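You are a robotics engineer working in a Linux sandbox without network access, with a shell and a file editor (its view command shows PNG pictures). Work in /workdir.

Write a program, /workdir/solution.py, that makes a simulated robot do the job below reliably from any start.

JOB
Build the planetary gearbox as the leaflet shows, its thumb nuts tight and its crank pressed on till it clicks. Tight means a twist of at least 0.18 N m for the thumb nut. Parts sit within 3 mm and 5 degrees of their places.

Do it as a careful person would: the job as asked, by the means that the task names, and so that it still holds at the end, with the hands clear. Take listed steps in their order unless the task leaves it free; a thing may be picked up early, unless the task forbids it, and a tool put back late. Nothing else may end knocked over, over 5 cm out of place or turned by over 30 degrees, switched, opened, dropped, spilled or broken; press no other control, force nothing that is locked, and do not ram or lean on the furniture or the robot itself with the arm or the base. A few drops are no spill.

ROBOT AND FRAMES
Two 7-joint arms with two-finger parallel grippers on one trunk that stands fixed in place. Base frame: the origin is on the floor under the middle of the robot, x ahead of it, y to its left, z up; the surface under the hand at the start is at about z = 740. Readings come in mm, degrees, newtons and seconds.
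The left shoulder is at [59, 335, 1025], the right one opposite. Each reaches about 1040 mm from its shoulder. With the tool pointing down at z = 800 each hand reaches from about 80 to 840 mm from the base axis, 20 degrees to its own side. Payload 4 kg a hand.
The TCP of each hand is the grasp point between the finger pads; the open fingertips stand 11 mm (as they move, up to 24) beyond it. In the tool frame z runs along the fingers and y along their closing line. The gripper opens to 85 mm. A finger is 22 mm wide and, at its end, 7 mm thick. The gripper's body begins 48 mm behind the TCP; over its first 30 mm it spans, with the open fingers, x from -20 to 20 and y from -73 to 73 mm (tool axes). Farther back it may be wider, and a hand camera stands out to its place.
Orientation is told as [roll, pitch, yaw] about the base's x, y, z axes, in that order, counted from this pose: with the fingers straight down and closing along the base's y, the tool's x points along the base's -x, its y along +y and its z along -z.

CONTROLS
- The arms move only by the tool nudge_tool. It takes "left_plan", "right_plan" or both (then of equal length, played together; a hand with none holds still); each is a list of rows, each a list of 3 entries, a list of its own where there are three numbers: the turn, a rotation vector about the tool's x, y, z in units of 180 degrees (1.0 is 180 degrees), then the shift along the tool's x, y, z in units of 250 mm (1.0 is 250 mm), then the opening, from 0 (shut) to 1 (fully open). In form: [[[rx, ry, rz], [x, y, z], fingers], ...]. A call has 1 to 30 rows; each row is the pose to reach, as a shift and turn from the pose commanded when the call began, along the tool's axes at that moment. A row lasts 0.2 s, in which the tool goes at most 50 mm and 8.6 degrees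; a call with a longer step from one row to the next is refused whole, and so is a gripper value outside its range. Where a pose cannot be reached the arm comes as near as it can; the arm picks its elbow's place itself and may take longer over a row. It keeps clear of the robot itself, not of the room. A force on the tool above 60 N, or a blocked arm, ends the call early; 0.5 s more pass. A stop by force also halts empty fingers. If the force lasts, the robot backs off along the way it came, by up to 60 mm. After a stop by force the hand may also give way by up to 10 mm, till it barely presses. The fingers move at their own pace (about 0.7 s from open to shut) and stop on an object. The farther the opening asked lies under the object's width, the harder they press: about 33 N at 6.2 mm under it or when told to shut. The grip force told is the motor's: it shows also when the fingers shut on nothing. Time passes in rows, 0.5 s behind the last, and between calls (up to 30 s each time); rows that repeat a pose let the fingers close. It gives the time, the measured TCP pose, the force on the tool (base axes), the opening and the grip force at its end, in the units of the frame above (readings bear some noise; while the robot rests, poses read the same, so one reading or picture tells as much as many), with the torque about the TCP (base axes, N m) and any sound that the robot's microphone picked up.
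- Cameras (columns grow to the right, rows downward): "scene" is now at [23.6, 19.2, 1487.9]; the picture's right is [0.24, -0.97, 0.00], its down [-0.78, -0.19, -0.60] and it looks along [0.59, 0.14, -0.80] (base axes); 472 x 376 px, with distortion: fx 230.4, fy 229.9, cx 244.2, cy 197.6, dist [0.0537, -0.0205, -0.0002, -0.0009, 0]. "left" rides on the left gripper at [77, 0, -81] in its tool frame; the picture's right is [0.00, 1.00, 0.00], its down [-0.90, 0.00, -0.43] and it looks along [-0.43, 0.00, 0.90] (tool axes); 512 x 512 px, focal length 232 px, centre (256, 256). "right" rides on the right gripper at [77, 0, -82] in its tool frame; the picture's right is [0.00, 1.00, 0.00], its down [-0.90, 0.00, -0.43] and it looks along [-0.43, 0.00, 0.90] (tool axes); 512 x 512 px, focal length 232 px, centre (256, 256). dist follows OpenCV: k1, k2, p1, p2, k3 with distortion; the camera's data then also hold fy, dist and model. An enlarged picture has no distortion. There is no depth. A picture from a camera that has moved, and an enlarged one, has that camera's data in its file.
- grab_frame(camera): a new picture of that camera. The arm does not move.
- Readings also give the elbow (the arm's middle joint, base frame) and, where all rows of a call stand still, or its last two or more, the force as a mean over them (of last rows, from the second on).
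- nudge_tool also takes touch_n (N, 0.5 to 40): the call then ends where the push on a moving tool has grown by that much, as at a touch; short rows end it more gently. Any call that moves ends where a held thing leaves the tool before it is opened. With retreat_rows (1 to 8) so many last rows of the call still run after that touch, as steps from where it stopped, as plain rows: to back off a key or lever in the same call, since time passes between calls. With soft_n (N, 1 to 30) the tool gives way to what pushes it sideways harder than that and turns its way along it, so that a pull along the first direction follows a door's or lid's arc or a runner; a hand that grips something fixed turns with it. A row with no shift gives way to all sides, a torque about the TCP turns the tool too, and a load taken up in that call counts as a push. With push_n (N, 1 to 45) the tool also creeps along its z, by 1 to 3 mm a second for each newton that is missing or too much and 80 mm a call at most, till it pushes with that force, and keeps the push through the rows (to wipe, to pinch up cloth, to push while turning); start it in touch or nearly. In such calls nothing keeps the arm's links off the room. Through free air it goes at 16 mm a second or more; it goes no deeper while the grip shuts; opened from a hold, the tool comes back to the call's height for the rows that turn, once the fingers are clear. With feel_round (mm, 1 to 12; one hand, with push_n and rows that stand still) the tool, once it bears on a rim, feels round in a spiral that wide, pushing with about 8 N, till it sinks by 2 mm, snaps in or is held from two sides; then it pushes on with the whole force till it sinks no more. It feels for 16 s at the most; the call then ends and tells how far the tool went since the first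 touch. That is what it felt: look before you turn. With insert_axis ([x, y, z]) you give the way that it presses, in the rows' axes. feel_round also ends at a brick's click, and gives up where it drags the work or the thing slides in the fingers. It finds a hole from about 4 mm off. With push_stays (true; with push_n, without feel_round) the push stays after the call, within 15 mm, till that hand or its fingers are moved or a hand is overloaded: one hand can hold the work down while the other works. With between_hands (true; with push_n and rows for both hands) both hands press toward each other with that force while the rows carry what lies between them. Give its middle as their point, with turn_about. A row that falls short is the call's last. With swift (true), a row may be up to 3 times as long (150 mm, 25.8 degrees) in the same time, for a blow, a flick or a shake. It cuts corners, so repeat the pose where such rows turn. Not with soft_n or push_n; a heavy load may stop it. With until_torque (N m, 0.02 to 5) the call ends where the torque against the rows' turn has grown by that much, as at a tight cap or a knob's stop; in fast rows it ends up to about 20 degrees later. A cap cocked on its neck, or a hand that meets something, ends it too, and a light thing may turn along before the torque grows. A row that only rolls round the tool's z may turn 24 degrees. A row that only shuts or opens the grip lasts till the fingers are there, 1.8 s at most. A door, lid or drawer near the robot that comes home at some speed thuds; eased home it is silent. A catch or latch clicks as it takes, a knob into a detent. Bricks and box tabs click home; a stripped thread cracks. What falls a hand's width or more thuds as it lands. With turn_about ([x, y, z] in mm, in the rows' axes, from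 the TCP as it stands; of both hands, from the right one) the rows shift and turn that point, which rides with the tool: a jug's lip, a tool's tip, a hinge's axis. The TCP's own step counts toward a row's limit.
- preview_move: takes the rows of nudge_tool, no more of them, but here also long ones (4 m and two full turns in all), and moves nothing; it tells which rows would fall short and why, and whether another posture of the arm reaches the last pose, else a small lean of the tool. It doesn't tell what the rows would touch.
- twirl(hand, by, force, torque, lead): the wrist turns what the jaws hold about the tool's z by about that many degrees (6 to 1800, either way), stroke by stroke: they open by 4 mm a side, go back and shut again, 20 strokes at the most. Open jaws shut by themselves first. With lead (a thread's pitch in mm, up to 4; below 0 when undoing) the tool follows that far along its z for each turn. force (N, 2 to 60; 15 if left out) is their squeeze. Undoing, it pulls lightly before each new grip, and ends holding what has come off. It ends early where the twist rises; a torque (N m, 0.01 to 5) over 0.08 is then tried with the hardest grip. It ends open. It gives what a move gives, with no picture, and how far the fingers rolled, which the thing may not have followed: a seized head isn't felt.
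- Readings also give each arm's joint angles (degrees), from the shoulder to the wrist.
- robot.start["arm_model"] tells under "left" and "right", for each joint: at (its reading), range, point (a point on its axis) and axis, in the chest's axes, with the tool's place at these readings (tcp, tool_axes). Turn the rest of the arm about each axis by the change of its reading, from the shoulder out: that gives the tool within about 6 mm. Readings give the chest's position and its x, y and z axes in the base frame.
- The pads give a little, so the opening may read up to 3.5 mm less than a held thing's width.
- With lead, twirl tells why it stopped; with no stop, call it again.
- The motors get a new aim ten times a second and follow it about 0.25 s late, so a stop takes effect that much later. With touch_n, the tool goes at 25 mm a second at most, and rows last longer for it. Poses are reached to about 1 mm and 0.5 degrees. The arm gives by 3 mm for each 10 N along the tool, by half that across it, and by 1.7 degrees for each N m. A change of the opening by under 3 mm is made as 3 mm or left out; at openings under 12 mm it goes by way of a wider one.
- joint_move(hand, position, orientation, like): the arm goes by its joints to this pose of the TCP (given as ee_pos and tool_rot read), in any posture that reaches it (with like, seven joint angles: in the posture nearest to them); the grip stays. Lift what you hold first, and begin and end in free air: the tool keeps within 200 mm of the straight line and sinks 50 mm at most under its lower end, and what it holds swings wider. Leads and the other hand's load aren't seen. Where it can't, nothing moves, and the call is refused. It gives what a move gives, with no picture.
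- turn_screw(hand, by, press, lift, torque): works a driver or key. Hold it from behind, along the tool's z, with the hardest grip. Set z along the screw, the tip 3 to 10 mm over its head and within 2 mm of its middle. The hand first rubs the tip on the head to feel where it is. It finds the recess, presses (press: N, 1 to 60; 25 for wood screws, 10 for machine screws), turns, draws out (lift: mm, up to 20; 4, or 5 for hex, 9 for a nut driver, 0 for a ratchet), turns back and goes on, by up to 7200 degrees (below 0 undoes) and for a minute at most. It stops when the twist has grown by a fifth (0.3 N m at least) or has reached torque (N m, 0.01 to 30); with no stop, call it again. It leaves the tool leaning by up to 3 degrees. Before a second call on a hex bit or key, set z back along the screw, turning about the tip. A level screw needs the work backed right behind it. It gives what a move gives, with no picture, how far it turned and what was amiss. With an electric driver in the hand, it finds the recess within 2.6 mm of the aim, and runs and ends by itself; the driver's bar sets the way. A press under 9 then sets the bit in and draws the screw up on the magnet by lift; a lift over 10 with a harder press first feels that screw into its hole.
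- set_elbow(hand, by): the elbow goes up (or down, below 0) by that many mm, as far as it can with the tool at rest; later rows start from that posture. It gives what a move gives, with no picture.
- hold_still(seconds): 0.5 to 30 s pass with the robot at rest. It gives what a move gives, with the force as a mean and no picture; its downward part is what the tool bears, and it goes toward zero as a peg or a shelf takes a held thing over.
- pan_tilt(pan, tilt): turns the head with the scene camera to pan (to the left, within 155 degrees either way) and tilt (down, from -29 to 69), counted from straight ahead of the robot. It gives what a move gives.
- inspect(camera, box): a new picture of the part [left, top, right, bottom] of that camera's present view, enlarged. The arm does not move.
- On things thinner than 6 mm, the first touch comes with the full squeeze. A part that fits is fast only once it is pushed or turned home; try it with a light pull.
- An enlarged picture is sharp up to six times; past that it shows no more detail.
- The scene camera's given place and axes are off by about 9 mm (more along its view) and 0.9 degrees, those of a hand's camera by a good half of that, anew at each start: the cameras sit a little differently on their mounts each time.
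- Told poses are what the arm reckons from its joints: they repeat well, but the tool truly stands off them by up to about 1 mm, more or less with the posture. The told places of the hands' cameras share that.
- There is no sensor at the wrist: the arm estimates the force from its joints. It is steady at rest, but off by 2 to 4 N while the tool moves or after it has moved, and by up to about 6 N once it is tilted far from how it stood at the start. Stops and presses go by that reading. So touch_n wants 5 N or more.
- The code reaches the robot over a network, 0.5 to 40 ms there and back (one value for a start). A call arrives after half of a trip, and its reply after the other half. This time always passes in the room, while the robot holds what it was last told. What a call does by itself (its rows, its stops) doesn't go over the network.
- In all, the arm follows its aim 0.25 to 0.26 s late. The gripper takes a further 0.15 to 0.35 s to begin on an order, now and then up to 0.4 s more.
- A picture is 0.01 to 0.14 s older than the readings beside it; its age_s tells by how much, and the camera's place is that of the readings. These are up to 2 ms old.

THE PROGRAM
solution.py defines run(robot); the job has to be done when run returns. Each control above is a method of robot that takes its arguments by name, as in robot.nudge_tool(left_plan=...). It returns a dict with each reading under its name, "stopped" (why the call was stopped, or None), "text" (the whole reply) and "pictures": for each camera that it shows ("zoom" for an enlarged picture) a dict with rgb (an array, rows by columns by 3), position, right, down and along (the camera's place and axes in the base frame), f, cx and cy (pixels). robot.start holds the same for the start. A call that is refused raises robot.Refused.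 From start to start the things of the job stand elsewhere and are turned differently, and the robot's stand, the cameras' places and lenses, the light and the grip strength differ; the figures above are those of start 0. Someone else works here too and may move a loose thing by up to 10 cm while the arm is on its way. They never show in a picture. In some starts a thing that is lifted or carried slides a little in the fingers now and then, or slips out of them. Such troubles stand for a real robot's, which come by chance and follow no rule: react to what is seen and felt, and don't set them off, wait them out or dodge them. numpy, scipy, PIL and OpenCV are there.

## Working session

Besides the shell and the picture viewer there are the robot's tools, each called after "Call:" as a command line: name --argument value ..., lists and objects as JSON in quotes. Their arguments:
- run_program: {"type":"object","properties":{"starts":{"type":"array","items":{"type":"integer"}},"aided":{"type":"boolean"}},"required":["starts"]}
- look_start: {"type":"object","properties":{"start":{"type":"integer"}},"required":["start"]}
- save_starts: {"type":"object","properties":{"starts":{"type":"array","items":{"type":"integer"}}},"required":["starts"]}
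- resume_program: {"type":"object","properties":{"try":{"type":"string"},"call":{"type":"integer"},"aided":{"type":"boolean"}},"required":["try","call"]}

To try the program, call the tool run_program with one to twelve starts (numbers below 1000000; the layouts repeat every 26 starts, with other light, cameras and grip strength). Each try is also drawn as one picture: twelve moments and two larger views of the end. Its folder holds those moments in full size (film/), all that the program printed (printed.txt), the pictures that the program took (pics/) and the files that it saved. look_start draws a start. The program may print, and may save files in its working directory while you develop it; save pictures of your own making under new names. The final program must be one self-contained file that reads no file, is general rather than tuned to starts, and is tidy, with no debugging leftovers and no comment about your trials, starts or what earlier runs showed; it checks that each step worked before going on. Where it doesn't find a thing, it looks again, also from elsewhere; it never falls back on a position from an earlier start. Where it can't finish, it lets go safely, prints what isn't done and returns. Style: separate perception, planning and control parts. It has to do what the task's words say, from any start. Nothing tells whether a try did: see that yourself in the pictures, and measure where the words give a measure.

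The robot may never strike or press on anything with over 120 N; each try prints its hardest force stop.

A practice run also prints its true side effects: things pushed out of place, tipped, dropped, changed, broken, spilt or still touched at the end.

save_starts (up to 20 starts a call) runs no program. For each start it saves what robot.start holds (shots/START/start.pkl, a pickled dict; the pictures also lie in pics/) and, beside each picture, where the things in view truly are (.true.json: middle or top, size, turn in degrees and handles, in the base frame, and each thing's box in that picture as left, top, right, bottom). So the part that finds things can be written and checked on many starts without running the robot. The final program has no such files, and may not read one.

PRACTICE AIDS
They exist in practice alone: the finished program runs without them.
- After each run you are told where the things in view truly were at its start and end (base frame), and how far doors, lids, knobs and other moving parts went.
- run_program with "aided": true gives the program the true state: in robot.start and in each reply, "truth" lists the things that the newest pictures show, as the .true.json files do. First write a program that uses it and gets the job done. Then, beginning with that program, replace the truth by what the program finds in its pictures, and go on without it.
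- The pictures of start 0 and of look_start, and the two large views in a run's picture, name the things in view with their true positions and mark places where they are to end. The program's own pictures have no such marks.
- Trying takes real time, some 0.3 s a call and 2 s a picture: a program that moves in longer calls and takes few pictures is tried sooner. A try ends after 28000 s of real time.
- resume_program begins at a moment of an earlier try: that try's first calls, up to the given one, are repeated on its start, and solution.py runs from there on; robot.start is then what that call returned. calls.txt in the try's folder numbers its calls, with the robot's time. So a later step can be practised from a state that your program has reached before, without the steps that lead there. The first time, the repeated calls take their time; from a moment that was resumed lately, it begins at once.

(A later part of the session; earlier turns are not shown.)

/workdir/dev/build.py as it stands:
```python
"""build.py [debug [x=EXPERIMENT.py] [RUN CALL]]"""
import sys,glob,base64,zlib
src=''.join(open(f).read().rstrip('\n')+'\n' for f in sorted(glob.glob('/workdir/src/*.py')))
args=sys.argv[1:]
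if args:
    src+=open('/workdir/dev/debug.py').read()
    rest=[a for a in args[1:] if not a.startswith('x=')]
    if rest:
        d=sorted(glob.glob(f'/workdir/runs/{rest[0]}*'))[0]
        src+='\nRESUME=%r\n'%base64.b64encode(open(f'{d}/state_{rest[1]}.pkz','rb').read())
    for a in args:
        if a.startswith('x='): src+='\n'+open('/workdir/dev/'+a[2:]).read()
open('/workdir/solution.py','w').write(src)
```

```bash
cd /workdir && cat src/h_job.py
```

```text
# ======================================================================================
# Control: getting about, looking, taking and setting down
# ======================================================================================

STATIONS = ((420, -210), (720, -210), (570, -50), (400, 130), (570, 130), (740, 130), (570, 290), (720, 450), (420, 450))
FURTHER_STATIONS = ((350, -60), (570, -340), (820, -100), (790, 290), (570, 570), (350, 300))
STAGING = np.array([410.0, 60.0])


class Unfinished(Exception):
    """The job cannot go on."""


class Hands:
    """Both arms at the bench."""

    def __init__(self, robot):
        self.left, self.right = self.arms = Arm(robot, "left"), Arm(robot, "right")
        self.bench = Bench()
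        self.working = self.left

    # ---- getting about ----

    def rise(self, arm):
        """Lifts a hand to cruising height."""
        if arm.lowest < CRUISE_Z - 5:
            arm.go(arm.pose.raised(CRUISE_Z - arm.lowest))
            self.check_hold(arm)

    def travel(self, arm, goal):
        """Takes a hand to a goal at cruising height, with the other arm out of the way."""
        if arm is not self.working:
            self.travel(self.working, self.working.rest)
            self.working = arm
        if arm.is_at(goal, 0.1, 0.1):
            return
        self.rise(arm)
        if arm.is_contorted and not arm.load and goal is not arm.rest:
            self.unwind(arm)
        for _ in range(2):
            way = [arm.pose, *plan_route(self.bench, arm, goal)]
            stopped = arm.follow(way[1:])
            self.check_hold(arm)
            passed = min(range(len(way)), key=lambda row: math.dist(way[row].p, arm.pose.p) + angle_between(way[row].R, arm.pose.R))
            if not stopped and arm.is_at(goal, 40, 8):
                stopped = arm.go(goal)
            if not stopped and arm.is_at(goal):
                return self.check_hold(arm)
            arm.move(*way[passed::-1])
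            self.check_hold(arm)
            if stopped:
                raise Setback(f"the {arm.side} arm was stopped on its way: {stopped}")
            self.unwind(arm)
        arm.missed.append(goal)
        raise Setback(f"the {arm.side} arm fell short of its goal")

    def unwind(self, arm):
        """Takes an arm to its place of rest, where its joints can go back to their usual posture."""
        arm.move(arm.pose.raised(max(arm.rest.p[2] - arm.pose.p[2], 0)))
        arm.follow(plan_route(self.bench, arm, arm.rest))
        arm.take_usual_posture()
        self.check_hold(arm)

    def check_hold(self, arm):
        if arm.load and arm.width < arm.held_width - 4:
            load, arm.load = arm.load, None
            raise Setback(f"the {load.kind.name} slipped out of the fingers", arm.pose.p)

    # ---- looking ----

    def look_over(self, spots, height=370.0):
        """Wide pictures from above the spots, each by the arm that is nearer."""
        views = []
        for spot in spots:
            point = np.array([spot[0], spot[1], TABLE_Z])
            for arm in sorted(self.arms, key=lambda arm: level_distance(point, arm.shoulder)):
                tool = plan_view(self.bench, arm, point, height)
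                if tool:
                    self.rise(arm)
                    arm.opening = arm.FULL_OPENING
                    self.travel(arm, tool)
                    views.append(arm.overview(point))
                    break
        return views

    def calibrate(self, arm):
        """Finds where the camera sits on the hand, by seeing one part from many sides."""
        for thing, tools in itertools.islice(plan_calibration(self.bench, arm), 5):
            sightings = []
            for tool in tools:
                self.travel(arm, tool)
                picture = arm.picture_of(thing.points, 16)
                pose, _ = settle(thing.kind, thing.pose, picture, 14, turns=4)
                pose, support = fit_pose(thing.kind.shape, pose, [picture], (2, 2, 8, 0, 0, 3 if thing.kind.period else 0), 2.0)
                if support > 0.55:
                    sightings.append((arm.pose, picture.camera.local(pose.apply(UP * thing.kind.height))))
            if len(sightings) >= 6:
                mount, miss = calibrate_mount(arm, sightings, TABLE_Z + thing.kind.height)
                if miss < 0.6:
                    arm.mount = mount
                    return
        raise Unfinished(f"the {arm.side} camera could not be checked against a part")

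    def survey(self):
        for arm in self.arms:
            arm.take_usual_posture()
        views = self.look_over(STATIONS)
        self.bench.take_in(views)
        for arm in self.arms:
            self.calibrate(arm)
        self.bench = Bench()
        self.bench.take_in(views)
        for spots, height in ((FURTHER_STATIONS, 370), (STATIONS, 430)):
            if self.bench.gearbox is None:
                self.bench.take_in(self.look_over(spots, height))
        if self.bench.gearbox is None:
            raise Unfinished("the base was not found")

    def locate(self, arm, thing):
        """Sees closely where a loose part is."""
        others = [other.solid for other in self.bench.everything
                  if other is not thing and level_distance(other.middle, thing.middle) < other.kind.radius + thing.kind.radius + 40]
        picture = arm.picture_of(thing.points, 8)
        pose, support = settle(thing.kind, thing.pose, picture, 6, 8 if thing.pose.lean < 10 else 16, others)
        other_way = turned_over(thing.kind, pose, picture, others)
        if other_way:
            thing.pose = other_way
            raise Setback(f"the {thing.kind.name} lies the other way round")
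        if support < 0.48 and thing in self.bench.strays(thing.kind):
            pose, support = fit_pose(thing.kind.shape, pose, [picture], (1, 1, 1, 2, 2, 2), 1.5, others)
            support += 0.1
        if support < 0.48:
            self.bench.things.remove(thing)
            if support > 0.2 and self.look_for_stray(arm, thing.kind, thing):
                raise Setback(f"the {thing.kind.name} lies otherwise than it seemed")
            raise Setback(f"the {thing.kind.name} is not where it was", thing.middle)
        thing.pose, thing.rating = pose, 1.0

    def look_for_stray(self, arm, kind, around):
        """Looks from several sides for a part that may lie any way, at a thing's place or on the gearbox; True if it is found."""
        bench, gearbox, seen = self.bench, self.bench.gearbox, []
        arm.opening = arm.FULL_OPENING
        for view in plan_close_views(bench, arm, around.middle, 45 + kind.radius):
            self.travel(arm, view)
            picture = arm.picture_of(around.points, 15 + 1.3 * kind.radius)
            if around is gearbox:
                gearbox.refit(picture, [])
            seen.append((picture, gearbox.pose))
        for picture, pose in seen:
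            picture.tool = gearbox.pose @ pose.inverse() @ picture.tool
        known = [gearbox.solid] + [thing.solid for thing in bench.things
                                   if level_distance(thing.middle, around.middle) < 220 and thing.rating > 0.5]
        search = seen and StraySearch(kind, [picture for picture, _ in seen], known)
        stray = search and search.find(around.middle, 0.85 * around.kind.radius + kind.radius)
        if stray:
            bench.things = [thing for thing in bench.things if not bench.same_place(thing, stray)] + [stray]
        return bool(stray)

    def locate_load(self, arm, others=()):
        """Sees how the held part sits in the fingers; returns how far (mm) it has shifted there."""
        load = arm.load
        expected = arm.pose @ load.pose
        picture = arm.picture_of(expected.apply(load.kind.shape.points), 7)
        pose, support = fit_held(load.kind, expected, picture, others)
        if support < 0.45:
            raise Setback(f"the {load.kind.name} is not seen in the fingers")
        shift = np.linalg.norm(pose.apply(load.kind.shape.points) - expected.apply(load.kind.shape.points), axis=1).max()
        load.pose = arm.pose.inverse() @ (with_hexagon_right(pose, picture) if load.kind is SUN else pose)
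        return float(shift)

    def locate_gearbox(self, arm, others=()):
        gearbox = self.bench.gearbox
        picture = arm.picture_of(gearbox.points[gearbox.points[:, 2] > TABLE_Z + PLATE_TOP + 1], 20)
        if arm.load:
            others = [*others, (arm.load.kind.shape, arm.pose @ arm.load.pose)]
        if not gearbox.refit(picture, others):
            raise Setback("the gearbox is not where it was", gearbox.middle)

    # ---- handling ----

    def close_on(self, arm, thing, grasp):
        """Comes down from over a thing that was just seen, and pinches it."""
        tool = thing.pose @ grasp.tool
        if self.bench.room_for_hand([tool], grasp.opening, without=thing) < grasp.room_needed - 0.9:
            raise Setback(f"there is no room to take the {thing.kind.name} this way")
        if not arm.move(tool.raised(0.75 * (arm.pose.p[2] - tool.p[2])), tool.raised(6), step=10.0, touch_n=8):
            arm.feel_toward(tool)
        if not arm.is_at(tool, 2.5):
            raise Setback(f"the fingers met something at the {thing.kind.name}", thing.middle)
        arm.set_fingers(0.0)
        if not -3.5 < arm.width - grasp.width < 2.5:
            arm.set_fingers(max(grasp.opening, arm.width + 6))
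            raise Setback(f"the fingers missed the {thing.kind.name}", thing.middle)

    def take(self, arm, thing, grasp):
        self.rise(arm)
        arm.opening = grasp.opening
        hover = hover_for(thing.pose @ grasp.tool, thing.points[:, 2].min())
        self.travel(arm, hover)
        if arm.is_contorted:
            self.unwind(arm)
            self.travel(arm, hover)
        self.locate(arm, thing)
        self.close_on(arm, thing, grasp)
        held = arm.pose.inverse() @ thing.pose
        held.p[1] = grasp.tool.inverse().p[1]
        arm.load, arm.held_width = Thing(thing.kind, held), arm.width
        self.bench.things.remove(thing)
        self.rise(arm)

    def let_go(self, arm, opening):
        arm.load = None
        arm.set_fingers(opening)
        arm.go(hover_for(arm.pose, arm.lowest - 4))

    def set_down(self, arm, pose):
        """Puts the held part on the table."""
        load = arm.load
        self.travel(arm, hover_for(pose @ load.pose.inverse(), TABLE_Z))
        with contextlib.suppress(Setback):
            self.locate_load(arm)
        tool = pose @ load.pose.inverse()
        if not arm.move(tool.raised(68), tool.raised(8), step=10.0, touch_n=8):
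            arm.feel_toward(tool.raised(-3.5), 6)
        self.check_hold(arm)
        released = arm.pose @ load.pose
        if arm.lowest > TABLE_Z + 6:
            self.bench.obstacles.block(released.apply(load.kind.shape.points))
            raise Setback(f"something lies where the {load.kind.name} was to be set down", released.p)
        self.let_go(arm, arm.held_width + 12)
        middle = released.apply(load.kind.shape.middle)
        self.bench.things.append(Thing(load.kind, load.kind.resting(load.kind.at_rest(pose.R), middle)))

    def free_hand(self, arm):
        """Puts whatever a hand holds on a free spot, the way up that it is nearest to; failing that, down where it is."""
        for _ in range(3):
            if arm.load is None:
                return
            try:
                self.rise(arm)
                thing = Thing(arm.load.kind, arm.pose @ arm.load.pose)
                grasp = Grasp(arm.load.pose.inverse(), arm.held_width)
                pose = plan_setting_down(self.bench, arm, thing, grasp, thing.kind.at_rest(thing.pose.R), STAGING)
                if pose:
                    self.set_down(arm, pose)
            except Setback as setback:
                print(setback)
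        if arm.load:
            arm.feel_toward(arm.pose.raised(TABLE_Z - 3 - arm.lowest), 6)
            self.let_go(arm, arm.held_width + 7)

    def carry(self, thing, plan):
        """Follows a plan that moves a loose part; False if there is none."""
        if plan:
            arm, grasp, pose = plan
            self.take(arm, thing, grasp)
            self.set_down(arm, pose)
        return bool(plan)

    def fetch(self, thing):
        """Brings a part a step nearer to standing in easy reach, or clears the way to it; False if neither can be done."""
        bench, arms = self.bench, self.arms
        return thing.pose.lean > 10 and self.carry(thing, plan_righting(bench, arms, thing, STAGING)) \
            or self.carry(thing, plan_fetching(bench, arms, thing, STAGING)) \
            or any(self.carry(other, plan_fetching(bench, arms, other, STAGING, thing)) for other in parts_in_way(bench, arms, thing)) \
            or self.carry(thing, plan_fetching(bench, arms, thing, STAGING, snug=True))


# ======================================================================================
# The job
# ======================================================================================

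NUT_TORQUE, TIGHT_ENOUGH = 0.3, 0.22
SEATED = 2.2
ATTEMPTS = 9


class Builder(Hands):
    """Follows the leaflet. The left hand assembles; the right one fetches what lies on its side."""

    def bring_base_near(self):
        """Slides the base a little toward the left shoulder, if a post is at the end of the arm's reach."""
        arm, gearbox = self.left, self.bench.gearbox
        pull = plan_pull(self.bench, arm)
        if pull is None:
            return
        shift, in_way = pull
        for thing in in_way:
            if not self.fetch(thing):
                raise Setback(f"the {thing.kind.name} is in the base's way", thing.middle)
        grasps = (ranked_grasps(self.bench, arm, gearbox, grasps_of(gearbox, [grip])) for grip in BASE.grips)
        grasp = next((ranked[0][1] for ranked in grasps if ranked), None)
        if grasp is None:
            return
        arm.opening = grasp.opening
        self.travel(arm, hover_for(gearbox.pose @ grasp.tool, TABLE_Z + 20))
        self.locate_gearbox(arm)
        self.close_on(arm, gearbox, grasp)
        before = arm.pose
        arm.move(before.shifted(shift), step=3.0, touch_n=25)
        self.let_go(arm, grasp.opening)
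        gearbox.pose = gearbox.pose.shifted((arm.pose.p - before.p) * [1, 1, 0])
        self.bench.take_in(self.look_over([gearbox.middle]))

    def make_ready(self, step):
        """A part for the step, and a grasp with which the left hand can take it and seat it."""
        for _ in range(5):
            things = sorted(self.bench.loose(step.kind), key=lambda thing: level_distance(thing.middle, self.left.shoulder))
            things = self.bench.strays(step.kind) or [thing for thing in things if thing.rating > 0.45] or things
            if not things:
                raise Setback(f"no {step.kind.name} is in sight")
            for thing in things:
                grasp = plan_direct(self.bench, self.left, thing, step)
                if grasp:
                    return thing, grasp
            if not any(self.fetch(thing) for thing in things):
                if self.bench.strays(step.kind) and self.dig_out(things[0]):
                    raise Setback(f"parts were taken off again to get at the {step.kind.name}")
                sides = [thing.middle + [0, side, 0] for thing in things for side in (0, 60, -60)]
                raise Setback(f"there is no way to take the {step.kind.name}", *sides)
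        raise Setback(f"the {step.kind.name} could not be made ready")

    def dig_out(self, stray):
        """Takes parts off again, the last one first, till one that has fallen among them is fetched; False if that can't be."""
        gearbox = self.bench.gearbox
        for step in sorted(gearbox.fitted, key=LEAFLET.index, reverse=True):
            if step.kind is NUT:
                break
            part = Thing(step.kind, gearbox.pose @ gearbox.take_off(step))
            self.bench.things.append(part)
            if not self.fetch(part):
                break
            if self.fetch(stray):
                return True
        return False

    def see_hexagon(self):
        """Sees how the sun's hexagon is turned, while the hand is still empty."""
        arm, gearbox = self.left, self.bench.gearbox
        for view in plan_close_views(self.bench, arm, gearbox.pose.p):
            self.travel(arm, view)
            self.locate_gearbox(arm)
            sun = gearbox.pose @ gearbox.parts(SUN)[0].pose
            angle, support = fit_hexagon(sun, arm.picture_of(sun.apply(SUN_HEXAGON.points), 10))
            if support > 0.45:
                gearbox.turn_parts(gearbox.parts(SUN), angle)
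                return

    def aim(self, step, patient):
        """Brings the held part over its seat and looks at both; returns the tool pose that seats it."""
        arm, gearbox = self.left, self.bench.gearbox
        grasp = Grasp(arm.load.pose.inverse(), arm.held_width)
        pose, _ = best_seating(self.bench, arm, grasp, step, gearbox.seat_for(step))
        self.travel(arm, hover_for(pose @ grasp.tool, pose.p[2]))
        if self.locate_load(arm) > 2.5 and patient:
            raise Setback(f"the {step.kind.name} has slid in the fingers")
        self.locate_gearbox(arm)
        pose = nearest_like(step.kind, gearbox.seat_for(step), (arm.pose @ arm.load.pose).yaw)
        if step.kind is SUN:
            pose, _ = best_seating(self.bench, arm, Grasp(arm.load.pose.inverse(), arm.held_width), step, pose)
        return pose @ arm.load.pose.inverse()

    def lower(self, step, tool):
        """Lowers the held part along its pin, feeling its way; True once it is down."""
        arm = self.left
        axis = (tool @ arm.load.pose).p
        arm.go(tool.raised(max(arm.pose.p[2] - tool.p[2], step.travel + 12)))
        arm.move(tool.raised(step.travel + 9), tool.raised(step.travel + 3.5), step=10.0, touch_n=8)
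        for force, twist in ((8, 0), (11, 0), (11, 1), (11, -1), (14, 0)):
            self.check_hold(arm)
            turned = tool.turned(turn(UP, twist * step.wiggle), axis)
            arm.feel_toward(turned.raised(step.short - force / 2 + 2.5), force)
            self.check_hold(arm)
            above = arm.pose.p[2] - tool.p[2]
            if above > max(step.travel - 2, step.short + 1.6) and force > 8:
                arm.push(10, feel_round=3.5)
                above = arm.pose.p[2] - tool.p[2]
            if above < step.short + 1.6:
                self.check_hold(arm)
                return True
            if above < step.travel - 2:
                tool = tool.shifted((arm.pose.p - turned.p) * [1, 1, 0])
        return False

    def seat(self, step, patient):
        """Puts the held part on its seat, and sees that it is there before the fingers open."""
        arm, gearbox = self.left, self.bench.gearbox
        for _ in range(2):
            if self.lower(step, self.aim(step, patient)):
                self.locate_load(arm, [gearbox.solid])
                self.locate_gearbox(arm)
                held, seat = arm.pose @ arm.load.pose, gearbox.seat_for(step)
                if held.p[2] - seat.p[2] < step.short + 3 and level_distance(held.p, seat.p) < 3:
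                    return
            self.rise(arm)
        raise Setback(f"the {step.kind.name} does not go onto its seat", gearbox.middle)

    def turn_crank_home(self):
        """Turns the held crank, and the gears with it, to stand as the leaflet shows."""
        arm, gearbox = self.left, self.bench.gearbox
        crank = arm.pose @ arm.load.pose
        before = arm.pose
        goal = before.turned(turn(UP, wrap(gearbox.pose.yaw - crank.yaw)), crank.p)
        arm.follow(straight_way(arm, before, goal, turn_step=3.0), until_torque=0.6)
        gearbox.crank(rotation_vector(arm.pose.R @ before.R.T)[2])

    def grip_on_post(self, step):
        """Pinches a nut that is on its post already."""
        arm, gearbox = self.left, self.bench.gearbox
        nut = Thing(NUT, gearbox.seat_for(step))
        grasps = ranked_grasps(self.bench, arm, nut, grasps_of(nut, NUT.grips))
        if not grasps:
            raise Setback("there is no room for the fingers at the thumb nut", gearbox.middle)
        grasp = grasps[0][1]
        arm.opening = grasp.opening
        self.travel(arm, hover_for(nut.pose @ grasp.tool, nut.pose.p[2]))
        self.locate_gearbox(arm)
        self.close_on(arm, Thing(NUT, gearbox.seat_for(step)), grasp)
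        return grasp

    def tighten(self, step, grasp):
        """Runs the nut between the fingers down its post; True if the twist rose high enough."""
        arm, twist = self.left, 0.0
        arm.load = None
        height = (self.bench.gearbox.seat_for(step) @ grasp.tool).p[2]
        for _ in range(6):
            twist = arm.twirl(40 if twist else 1800, NUT_TORQUE)
            if twist >= TIGHT_ENOUGH:
                return True
            arm.go(arm.pose.raised(height - arm.pose.p[2]))
        return False

    def see_on_seat(self, step, views=()):
        """Looks, from several sides if need be, for a part on its pin; True if it is there.

        It then counts as fitted if it sits right or is on its thread, and as loose if it has to be seated anew.
        """
        arm, gearbox = self.left, self.bench.gearbox
        for view in [*views, *plan_close_views(self.bench, arm, gearbox.seat_for(step).p)]:
            self.travel(arm, view)
            self.locate_gearbox(arm, [(step.kind.shape, gearbox.seat_for(step))])
            seat = gearbox.seat_for(step)
            picture = arm.picture_of(seat.apply(step.kind.shape.points), 14)
            seen, support = fit_on_pin(step.kind, seat, step.travel, picture, [gearbox.solid])
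            if support > 0.55:
                out_of_mesh = step.kind is PLANET and abs(wrap(seen.yaw - seat.yaw, PLANET.period)) > 5
                above = seen.p[2] - seat.p[2]
                if step.kind is NUT and (above < 5 or seen.lean < 4):
                    gearbox.put(step, gearbox.pose.inverse() @ Pose.upright(seen.p, seen.yaw))
                elif above < SEATED and seen.lean < 4 and not out_of_mesh:
                    gearbox.put(step, gearbox.pose.inverse() @ Pose.upright(seat.p, seen.yaw))
                else:
                    self.bench.things.append(Thing(step.kind, seen))
                return True
        return False

    def check_planets(self):
        """Sees whether the planets still stand as the sun needs them; one that has turned counts as loose again."""
        gearbox = self.bench.gearbox
        for step in [step for step in gearbox.fitted if step.kind is PLANET]:
            pose = gearbox.take_off(step)
            try:
                self.see_on_seat(step)
            finally:
                if step not in gearbox.fitted and not self.bench.strays(PLANET):
                    gearbox.put(step, pose)
            if step not in gearbox.fitted:
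                return

    def press_crank(self):
        """Presses the crank's hub with the shut fingertips till it clicks."""
        arm, gearbox = self.left, self.bench.gearbox
        axes = min((attitude(gearbox.pose.yaw + side) for side in (90, -90)), key=lambda axes: comfort(arm, Pose(gearbox.middle, axes)))
        home = UP * (CRANK_HOME + CRANK_CAP + fingertip(0))
        arm.opening = 0.0
        self.travel(arm, Pose(gearbox.pose.apply(home), axes).raised(35))
        self.locate_gearbox(arm)
        tool = Pose(gearbox.pose.apply(home), axes)
        arm.move(tool.raised(30), tool.raised(7), step=10.0, touch_n=8)
        arm.feel_toward(tool.raised(-2), 6)
        for force in (18, 26, 32, 38, 44):
            if not self.has_clicked and arm.is_at(tool, 5):
                arm.push(force)
        arm.go(tool.raised(30))
        if not self.has_clicked:
            raise Setback("the crank did not click", gearbox.middle)

    @property
    def has_clicked(self):
        return any("snap" in sound or "click" in sound for sound in self.left.sounds)

    def place(self, step, patient):
        """Takes a part for the step and seats it; returns the grasp in which it is still held."""
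        self.bring_base_near()
        if step.kind is CRANK:
            self.see_hexagon()
        thing, grasp = self.make_ready(step)
        self.take(self.left, thing, grasp)
        self.left.sounds.clear()
        self.seat(step, patient)
        if step.kind is CRANK:
            self.turn_crank_home()
        return grasp

    def fit(self, step, patient):
        """Does one step of the leaflet, and sees that it worked."""
        arm, gearbox = self.left, self.bench.gearbox
        if step in gearbox.fitted:
            grasp = self.grip_on_post(step)
            gearbox.take_off(step)
        else:
            grasp = self.place(step, patient)
        tight = step.kind is NUT and self.tighten(step, grasp)
        self.let_go(arm, max(grasp.release, arm.width))
        if not self.see_on_seat(step, [arm.pose]):
            raise Setback(f"the {step.kind.name} is not on its seat", gearbox.middle)
        if step not in gearbox.fitted or gearbox.fitted[step].pose.p[2] > step.seat.p[2] + SEATED:
            raise Setback(f"the {step.kind.name} does not sit right")
        if tight:
            gearbox.tightened.add(step)
        elif step.kind is NUT:
            raise Setback("the thumb nut did not get tight")

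    @property
    def step(self):
        """The first step that is not done; failing that, the last one."""
        return next((step for step in LEAFLET if not self.bench.gearbox.has_done(step)), LEAFLET[-1])

    def recover(self, setback):
        """Frees the hands, and looks again till the step's parts are known once more."""
        bench, step = self.bench, self.step
        for arm in self.arms:
            self.free_hand(arm)
        if setback.places:
            bench.take_in(self.look_over(setback.places))
        for stray in bench.strays(step.kind):
            bench.things.remove(stray)
        if bench.lacks(step.kind) and step not in bench.gearbox.fitted and not self.see_on_seat(step):
            self.look_for_stray(self.left, step.kind, bench.gearbox)
        for spots in (STATIONS, FURTHER_STATIONS):
            if bench.lacks(step.kind):
                bench.take_in(self.look_over(spots))
        if self.step.kind is SUN and not bench.strays(SUN):
            self.check_planets()

    def persist(self, action, done):
        """Tries an action again and again, recovering from each setback, till it is done."""
        setback = None
        for attempt in range(ATTEMPTS):
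            try:
                if setback:
                    self.recover(setback)
                while not done():
                    action(attempt)
                return
            except Setback as trouble:
                setback = trouble
                print(f"{self.step.label}: {setback}")
        raise Unfinished(str(setback))

    def build(self):
        self.survey()
        for step in LEAFLET:
            self.persist(lambda attempt: self.fit(self.step, patient=attempt < 3), lambda: self.bench.gearbox.has_done(step))
        self.persist(lambda attempt: self.press_crank(), lambda: self.has_clicked)

    def withdraw(self):
        for arm in self.arms:
            self.free_hand(arm)
        with contextlib.suppress(Setback):
            self.travel(self.working, self.working.rest)


def run(robot):
    builder = Builder(robot)
    try:
        builder.build()
        print("The gearbox is built.")
    except (Unfinished, Setback) as reason:
        gearbox = builder.bench.gearbox
        missing = [step.label for step in LEAFLET if not (gearbox and gearbox.has_done(step))] or ["pressing the crank home"]
        print(f"Stopped, because {reason}. Not done: {', '.join(missing)}.")
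    builder.withdraw()
```

```bash
cd /workdir && python3 dev/build.py debug 035_start28 557 && ls -la solution.py && cat dev/debug.py
```

```text
-rw-r--r-- 1 agent agent 141288 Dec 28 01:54 solution.py


# ---------------- dev only ----------------
import pickle, time, traceback
np.set_printoptions(precision=2, suppress=True, linewidth=170)
LOG=open('log.txt','w'); REC=[]
def log(*a): print(*a,file=LOG); LOG.flush()
def _pose(p): return f'{p.p.round(2)} yaw {p.yaw:.1f} lean {p.lean:.1f}'
def _wrap(obj,name,after):
    old=getattr(obj,name) if not isinstance(obj,dict) else obj[name]
    def new(*a,**k):
        r=old(*a,**k); after(r,*a,**k); return r
    if isinstance(obj,dict): obj[name]=new
    else: setattr(obj,name,new)
G=globals(); CALLS=[0]; STEP=['']
def _read(r,arm,reply):
    if reply.get('stopped') or 'sound' in reply.get('text','').lower():
        log('     stop',str(reply.get('stopped')).split(';')[0].replace('the force on the tool changed by as much as was asked','touch'),arm.pose.p,reply.get(arm.side+'_contact_force'),'w',arm.width,{k:v for k,v in reply.items() if 'sound' in k or 'heard' in k})
_wrap(Arm,'read',_read)
def _pic(p,arm,*a):
    p.number=len(REC)
    g=BUILDER[0].bench.gearbox
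    REC.append(dict(step=STEP[0],side=arm.side,jpg=cv2.imencode('.png',p.rgb)[1],f=p.f,centre=p.centre,tool=(p.tool.p,p.tool.R),opening=p.opening,mount=(arm.mount.p,arm.mount.R),
        load=arm.load and (arm.load.kind.name,arm.load.pose.p,arm.load.pose.R),clock=arm.reply['clock'],
        gearbox=g and (g.pose.p,g.pose.R,[(s.label,t.pose.p,t.pose.R) for s,t in g.fitted.items()]),fits=[]))
_wrap(Arm,'picture',_pic)
def _name(shape): return next((k.name for k in KINDS if k.shape is shape),'group')
QUIET=[0]
def _fit(r,shape,pose,pics,spread,*a,**k):
    if QUIET[0]: return
    REC[pics[0].number]['fits'].append((_name(shape),r[0].p,r[0].R,r[1]))
    log(f'   fit #{pics[0].number} {_name(shape)} {_pose(r[0])} sup {r[1]:.2f} d {(r[0].p-pose.p).round(2)} {rotation_vector(r[0].R@pose.R.T).round(1)}')
_wrap(G,'fit_pose',_fit)
_ti=Bench.take_in
def take_in(self,views):
    QUIET[0]=1; _ti(self,views); QUIET[0]=0
    log('  bench:','; '.join(f'{t.kind.name} {t.middle[0]:.0f},{t.middle[1]:.0f} l{t.pose.lean:.0f} r{t.rating:.2f}' for t in sorted(self.everything,key=lambda t:t.kind.name)))
Bench.take_in=take_in
_wrap(G,'calibrate_mount',lambda r,arm,s,h: log('  cal',arm.side,len(s),r[0].p-arm.mount.p,rotation_vector(arm.mount.R.T@r[0].R),'miss',round(r[1],2)))
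def _before(cls,name,f):
    old=getattr(cls,name)
    def new(*a,**k): f(*a,**k); return old(*a,**k)
    setattr(cls,name,new)
import zlib,base64
RESUME=None
def _lean(d): return {k:({c:{a:b for a,b in p.items() if a!='rgb'}|{'rgb':np.zeros(p['rgb'].shape,np.uint8)} for c,p in v.items()} if k=='pictures' else v) for k,v in d.items()}
def save_state(b):
    g=b.bench.gearbox
    st=dict(call=CALLS[0],start=_lean(b.robot.start),step=STEP[0],working=b.working.side,
      arms=[(a.mount.p,a.mount.R,a.opening,_lean(a.reply)) for a in b.arms],
      things=[(t.kind.name,t.pose.p,t.pose.R,t.rating) for t in b.bench.things],
      gearbox=(g.pose.p,g.pose.R,[(s.label,t.pose.p,t.pose.R) for s,t in g.fitted.items()]),map=(b.bench.obstacles.free_from,b.bench.obstacles.seen))
    open(f'state_{CALLS[0]}.pkz','wb').write(zlib.compress(pickle.dumps(st)))
def load_state(b,st):
    KN={k.name:k for k in KINDS}; SN={s.label:s for s in LEAFLET}
    for a,(p,R,o,r) in zip(b.arms,st['arms']): a.mount=Pose(p,R); a.opening=o; a.read(r)
    b.working=getattr(b,st['working'])
    b.bench.things=[Thing(KN[n],Pose(p,R),r) for n,p,R,r in st['things']]
    g=b.bench.gearbox=Gearbox(Pose(*st['gearbox'][:2]))
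    for l,p,R in st['gearbox'][2]: g.put(SN[l],Pose(p,R))
    g.tightened={s for s in g.fitted if s.kind is NUT and s.label!=st['step']}
    b.bench.obstacles.free_from,b.bench.obstacles.seen=st['map']
class Counting:
    def __init__(s,robot): s._r=robot; s.start=robot.start; s.Refused=robot.Refused; s.last=None
    def __getattr__(s,n):
        f=getattr(s._r,n)
        def call(**k):
            CALLS[0]+=1; s.last=f(**k)
            if n=='twirl' or 'feel_round' in k or 'push_n' in k or 'until_torque' in k or any('sound' in x or 'heard' in x for x in s.last):
                log('     >',n,{a:b for a,b in k.items() if 'plan' not in a},{a:b for a,b in s.last.items() if not a.startswith(('left_','right_','chest','head','text','pictures','truth','left j','right j'))},
                    s.last['left_ee_pos'],s.last['left_contact_force'],s.last['left_torque'],s.last['left_width'])
            return s.last
        return call
def _step(b,step,*a,**k):
    STEP[0]=step.label; log('STEP',step.label,'call',CALLS[0],'clock',b.left.reply['clock'],'cpu',round(time.process_time()))
    if not (b.left.load or b.right.load): save_state(b)
_before(Builder,'fit',_step)
_before(Builder,'take',lambda b,arm,t,g: log(f'  take {arm.side} {t.kind.name} {_pose(t.pose)} tilt {180-(t.pose@g.tool).lean:.0f} wrist',np.round(wrist_state(arm.shoulder,t.pose@g.tool))))
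_before(Builder,'set_down',lambda b,arm,p: log(f'  set down {_pose(p)} wrist',np.round(wrist_state(arm.shoulder,p@arm.load.pose.inverse()))))
_wrap(Arm,'set_fingers',lambda r,arm,o: log(f'     fingers {o:.0f} -> {arm.width} at {arm.pose.p} force',arm.reply[arm.side+'_contact_force']))
def _follow(r,arm,poses,**k):
    miss=arm.pose.p-poses[-1].p
    if np.linalg.norm(miss)>2.2 and not r and (k or len(poses)<4): log('     miss',miss,'rows',len(poses),k,'force',arm.reply[arm.side+'_contact_force'],'t',arm.reply['clock'])
    if not r and not k and not arm.is_at(poses[-1],7,3): log('     SHORT',miss,round(angle_between(arm.pose.R,poses[-1].R)),'rows',len(poses),'J',arm.reply[arm.side+'_joint angles'],'elbow',arm.reply[arm.side+'_elbow'],'wrist',np.round(wrist_state(arm.shoulder,poses[-1])),{a:b for a,b in arm.reply.items() if not a.startswith(('left_','right_','chest','head','text','pictures','truth','clock','stopped'))})
_wrap(Arm,'follow',_follow)
BUILDER=[None]
def _init(r,b,robot): BUILDER[0]=b; b.robot=robot
_wrap(Builder,'__init__',_init)
def _quiet(name,show):
    old=G[name]
    def new(kind,pose,*a,**k):
        q=QUIET[0]; QUIET[0]=1; r=old(kind,pose,*a,**k); QUIET[0]=q
        p=next(x for x in a if isinstance(x,Picture)); REC[p.number]['fits'].append((kind.name,r[0].p,r[0].R,r[1]))
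        log(f'   {show} #{p.number} {kind.name} sup {r[1]:.2f} d {(r[0].p-pose.p).round(2)} {rotation_vector(r[0].R@pose.R.T).round(1)}'); return r
    G[name]=new
_quiet('fit_held','held'); _quiet('fit_on_pin','onpin')
_wrap(Builder,'lower',lambda r,b,step,tool: log('   lowered',r,(b.left.pose.p-tool.p),b.left.reply['left_contact_force']))
_sf=StraySearch.find
def _find(s,*c):
    QUIET[0]=1; r=_sf(s,*c); QUIET[0]=0
    log('!! STRAY',s.kind.name,[p.number for p in s.pictures],r and _pose(r.pose))
    if r: REC[s.pictures[0].number]['fits'].append((s.kind.name,r.pose.p,r.pose.R,1))
    return r
StraySearch.find=_find
_print=print
def print(*a,**k):
    if 'file' not in k: _print('!!',*a,file=LOG); LOG.flush()
    _print(*a,**k)
_run=run
def run(robot):
    robot=Counting(robot)
    if RESUME:
        st=pickle.loads(zlib.decompress(base64.b64decode(RESUME))); robot.start=st['start']; CALLS[0]=st['call']
        Builder.survey=lambda b: load_state(b,st)
    try: _run(robot)
    except Exception: print(traceback.format_exc()[-1200:])
    finally:
        pickle.dump(REC,open('rec.pkl','wb')); log('END cpu',round(time.process_time())); LOG.close()
```

```bash
cd /workdir && cat src/a_head.py src/b_solids.py
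```

```text
"""Builds the planetary gearbox of the leaflet.

The file has five parts: geometry, the shapes of the kit, perception, planning and control;
the job at the end ties them together. Lengths are in mm, angles in degrees, forces in N.
"""
import contextlib
import copy
import functools
import itertools
import math
import re

import cv2
import numpy as np
from scipy import ndimage, optimize
from scipy.spatial.transform import Rotation


# ======================================================================================
# Geometry
# ======================================================================================

TABLE_Z, TABLE_FAR = 740.0, 1000.0
UP = np.array([0.0, 0.0, 1.0])
TOOL_DOWN = np.diag([-1.0, 1.0, -1.0])


def turn(axis, angle):
    """Rotation matrix about an axis."""
    axis = np.asarray(axis, float)
    return Rotation.from_rotvec(axis / np.linalg.norm(axis) * angle, degrees=True).as_matrix()


def rotation_vector(matrix):
    return Rotation.from_matrix(matrix).as_rotvec(degrees=True)


def angle_between(a, b):
    """Angle of the turn that takes one rotation matrix to another."""
    return float(np.linalg.norm(rotation_vector(a.T @ b)))


def wrap(angle, period=360.0):
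    return (angle + period / 2) % period - period / 2


def heading(angle):
    """Level unit vector at an angle from the x axis."""
    return np.array([math.cos(math.radians(angle)), math.sin(math.radians(angle)), 0.0])


def bearing_of(vector):
    return math.degrees(math.atan2(vector[1], vector[0]))


def level_distance(a, b):
    return math.hypot(a[0] - b[0], a[1] - b[1])


class Pose:
    """A rigid placement: rotation matrix R and origin p."""

    def __init__(self, p=(0.0, 0.0, 0.0), R=None):
        self.p = np.array(p, float)
        self.R = np.eye(3) if R is None else np.array(R, float)

    @staticmethod
    def upright(p, yaw=0.0):
        return Pose(p, turn(UP, yaw))

    def __matmul__(self, other):
        return Pose(self.apply(other.p), self.R @ other.R)

    def apply(self, points):
        return np.asarray(points, float) @ self.R.T + self.p

    def local(self, points):
        return (np.asarray(points, float) - self.p) @ self.R

    def inverse(self):
        return Pose(-self.R.T @ self.p, self.R.T)

    def shifted(self, shift):
        return Pose(self.p + shift, self.R)

    def raised(self, height):
        return self.shifted(UP * height)

    def turned(self, rotation, about=None):
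        about = self.p if about is None else np.asarray(about, float)
        return Pose(about + rotation @ (self.p - about), rotation @ self.R)

    @property
    def yaw(self):
        return math.degrees(math.atan2(self.R[1, 0] - self.R[0, 1], self.R[0, 0] + self.R[1, 1]))

    @property
    def lean(self):
        """Angle of the z axis from the vertical."""
        return math.degrees(math.acos(np.clip(self.R[2, 2], -1, 1)))


def attitude(facing, tilt=(0.0, 0.0, 0.0)):
    """Tool axes with the camera's side facing one way, and the fingers tilted by a level rotation vector."""
    return Rotation.from_rotvec(tilt, degrees=True).as_matrix() @ turn(UP, facing + 180) @ TOOL_DOWN


def split_attitude(axes):
    """The facing and the tilt that attitude() takes to give these tool axes."""
    axis = np.cross(-UP, axes[:, 2])
    sine = np.linalg.norm(axis)
    tilt = axis / max(sine, 1e-9) * math.degrees(math.atan2(sine, -axes[2, 2]))
    return bearing_of(Rotation.from_rotvec(-tilt, degrees=True).apply(axes[:, 0])), tilt


def tilt_toward(direction, angle):
    """The tilt that swings the fingertips toward a direction."""
    return heading(direction - 90) * angle


def turn_to_vertical(direction):
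    """The least turn that makes a direction point up."""
    axis = np.cross(direction, UP)
    sine = np.linalg.norm(axis)
    return Rotation.from_rotvec(axis / max(sine, 1e-9) * math.atan2(sine, direction[2])).as_matrix()


def upright_axes(axes):
    """The nearest axes whose z is vertical."""
    return turn(UP, Pose(R=axes).yaw)

# ======================================================================================
# Shapes: solids with a distance field and with edges that a camera can see
# ======================================================================================

def sample_polygon(corners, spacing):
    """Evenly spread points on a closed polygon, with the direction of their sides."""
    corners = np.asarray(corners, float)
    sides = np.roll(corners, -1, axis=0) - corners
    lengths = np.linalg.norm(sides, axis=1)
    ends = np.cumsum(lengths)
    count = max(8, round(ends[-1] / spacing))
    along = (np.arange(count) + 0.5) * ends[-1] / count
    side = np.searchsorted(ends, along)
    directions = sides[side] / lengths[side, None]
    return corners[side] + directions * (along - ends[side] + lengths[side])[:, None], directions


def circle(radius, x=0.0, y=0.0, start=0.0, end=360.0, count=72):
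    angles = np.radians(np.linspace(start, end, count, endpoint=end - start < 360))
    return np.c_[x + radius * np.cos(angles), y + radius * np.sin(angles)]


def turned_outline(outline, angle):
    return np.asarray(outline, float) @ turn(UP, angle)[:2, :2].T


def toothed_outline(flank, teeth):
    """Outline of a gear; flank lists (radius, half width) of a tooth from the inside out."""
    side = [(math.sqrt(r * r - w * w), w) for r, w in flank]
    tooth = [(x, -w) for x, w in side] + side[::-1]
    return np.vstack([turned_outline(tooth, 360 * i / teeth) for i in range(teeth)])


class Field:
    """Signed distance to a flat region; polygons within polygons are holes."""

    CELL = 0.1

    def __init__(self, *polygons):
        corners = np.vstack(polygons)
        self.low, self.high = corners.min(0) - 3, corners.max(0) + 3
        columns, rows = np.ceil((self.high - self.low) / self.CELL).astype(int) + 1
        inside = np.zeros((rows, columns), np.uint8)
        fine = [np.round((np.asarray(p) - self.low) / self.CELL * 16).astype(np.int32) for p in polygons]
        cv2.fillPoly(inside, fine, 1, shift=4)
        outward = cv2.distanceTransform(1 - inside, cv2.DIST_L2, 5)
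        inward = cv2.distanceTransform(inside, cv2.DIST_L2, 5)
        self.values = (outward - np.maximum(inward - 1, 0)) * self.CELL

    def __call__(self, a, b):
        a_in, b_in = np.clip(a, self.low[0], self.high[0]), np.clip(b, self.low[1], self.high[1])
        near = self.values[np.rint((b_in - self.low[1]) / self.CELL).astype(int),
                           np.rint((a_in - self.low[0]) / self.CELL).astype(int)]
        beyond = np.hypot(a - a_in, b - b_in)
        return np.where(beyond > 0, np.hypot(near, beyond), near)


class Prism:
    """An outline, with holes, drawn up from one height to another."""

    def __init__(self, outline, bottom, top, holes=(), edges=True):
        self.loops = [np.asarray(loop, float) for loop in (outline, *holes)]
        self.bottom, self.top, self.has_edges = bottom, top, edges
        self.field = Field(*self.loops)

    def distance(self, points):
        across = self.field(points[:, 0], points[:, 1])
        along = np.maximum(self.bottom - points[:, 2], points[:, 2] - self.top)
        return np.where((across > 0) & (along > 0), np.hypot(across, along), np.maximum(across, along))

    def edges(self, spacing):
        if not self.has_edges:
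            return []
        found = [level_edge(loop, z, spacing) for loop in self.loops for z in (self.bottom, self.top)]
        for loop in self.loops:
            ahead, behind = np.roll(loop, -1, axis=0) - loop, loop - np.roll(loop, 1, axis=0)
            cosine = (ahead * behind).sum(1) / np.linalg.norm(ahead, axis=1) / np.linalg.norm(behind, axis=1)
            found += [upright_edge(corner, self.bottom, self.top, spacing) for corner in loop[cosine < 0.7]]
        return found

    def contours(self, eye, spacing):
        return []


class Lathe:
    """A profile of (radius, height) turned about an upright axis."""

    def __init__(self, profile, at=(0.0, 0.0)):
        self.profile, self.at = np.asarray(profile, float), np.asarray(at, float)
        self.field = Field(np.where(self.profile[:, :1] > 0, self.profile, self.profile - [2, 0]))

    def distance(self, points):
        return self.field(np.hypot(*(points[:, :2] - self.at).T), points[:, 2])

    def edges(self, spacing):
        return [level_edge(circle(r, *self.at, count=180), z, spacing) for r, z in self.profile if r > 0]

    def contours(self, eye, spacing):
        """The lines along which the cylinders turn away from the eye."""
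        away = eye[:2] - self.at
        found = []
        for (r, z0), (r1, z1) in zip(self.profile, np.roll(self.profile, -1, axis=0)):
            if r == r1 and 0 < r < np.linalg.norm(away) and z1 - z0 > spacing:
                half = math.degrees(math.acos(r / np.linalg.norm(away)))
                found += [upright_edge(self.at + r * heading(bearing_of(away) + side * half)[:2], z0, z1, spacing)
                          for side in (-1, 1)]
        return found


def level_edge(outline, z, spacing):
    points, directions = sample_polygon(outline, spacing)
    return np.c_[points, np.full(len(points), z)], np.c_[directions, np.zeros(len(points))]


def upright_edge(corner, bottom, top, spacing):
    heights = np.arange(bottom + spacing / 2, top, spacing)
    return np.c_[np.tile(corner, (len(heights), 1)), heights], np.tile(UP, (len(heights), 1))


class Shape:
    """A union of solids.

    marks: further (outline, height) pairs that show as edges.
    clarity: how well its edges match in a good picture; less where faces of one colour meet.
    """

    def __init__(self, solids, spacing, marks=(), clarity=0.83):
        self.solids, self.spacing, self.clarity = solids, spacing, clarity
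        edges = [level_edge(outline, z, spacing) for outline, z in marks]
        for solid in solids:
            for points, directions in solid.edges(spacing):
                bare = np.ones(len(points), bool)
                for other in solids:
                    if other is not solid:
                        bare &= other.distance(points) > 0.11
                edges.append((points[bare], directions[bare]))
        self.points = np.vstack([points for points, _ in edges])
        self.directions = np.vstack([directions for _, directions in edges])
        self.middle = (self.points.min(0) + self.points.max(0)) / 2
        self.radius = float(np.linalg.norm(self.points - self.middle, axis=1).max())

    def distance(self, points):
        return np.min([solid.distance(points) for solid in self.solids], axis=0)

    def hides(self, points, eye, margin=-0.09):
        """Which of the points the shape hides from the eye; all in the shape's own frame."""
        rays = eye - points
        length = np.linalg.norm(rays, axis=1)
        rays /= length[:, None]
        nearest = ((self.middle - points) * rays).sum(1)
        miss = ((self.middle - points) ** 2).sum(1) - nearest ** 2
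        half = np.sqrt(np.maximum((self.radius + 2) ** 2 - miss, 0))
        gone, end = np.maximum(nearest - half, 0.3), np.minimum(nearest + half, length)
        hidden = np.zeros(len(points), bool)
        live = np.flatnonzero(gone < end)
        while len(live):
            room = self.distance(points[live] + rays[live] * gone[live, None])
            hidden[live] = room < margin
            gone[live] += np.maximum(room - max(margin, 0), 0.5)
            live = live[~hidden[live] & (gone[live] < end[live])]
        return hidden

    def edges_seen_from(self, eye):
        contours = [line for solid in self.solids for line in solid.contours(eye, self.spacing)]
        points = np.vstack([self.points] + [p for p, _ in contours])
        directions = np.vstack([self.directions] + [d for _, d in contours])
        seen = ~self.hides(points, eye)
        return points[seen], directions[seen]


class Group:
    """Shapes held together in fixed places; it can be fitted like a single shape."""

    clarity = 0.83

    def __init__(self, members):
        self.members = list(members)
        self.points = np.vstack([pose.apply(shape.points) for shape, pose in self.members])
        self.middle = (self.points.min(0) + self.points.max(0)) / 2
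        self.radius = float(np.linalg.norm(self.points - self.middle, axis=1).max())

    def distance(self, points):
        return np.min([shape.distance(pose.local(points)) for shape, pose in self.members], axis=0)

    def hides(self, points, eye, margin=-0.09):
        return np.any([shape.hides(pose.local(points), pose.local(eye), margin) for shape, pose in self.members], axis=0)

    def edges_seen_from(self, eye):
        found = []
        for index, (shape, pose) in enumerate(self.members):
            points, directions = shape.edges_seen_from(pose.local(eye))
            points, directions = pose.apply(points), directions @ pose.R.T
            for other, at in self.members[:index] + self.members[index + 1:]:
                seen = ~other.hides(at.local(points), at.local(eye))
                points, directions = points[seen], directions[seen]
            found.append((points, directions))
        return np.vstack([points for points, _ in found]), np.vstack([directions for _, directions in found])
```

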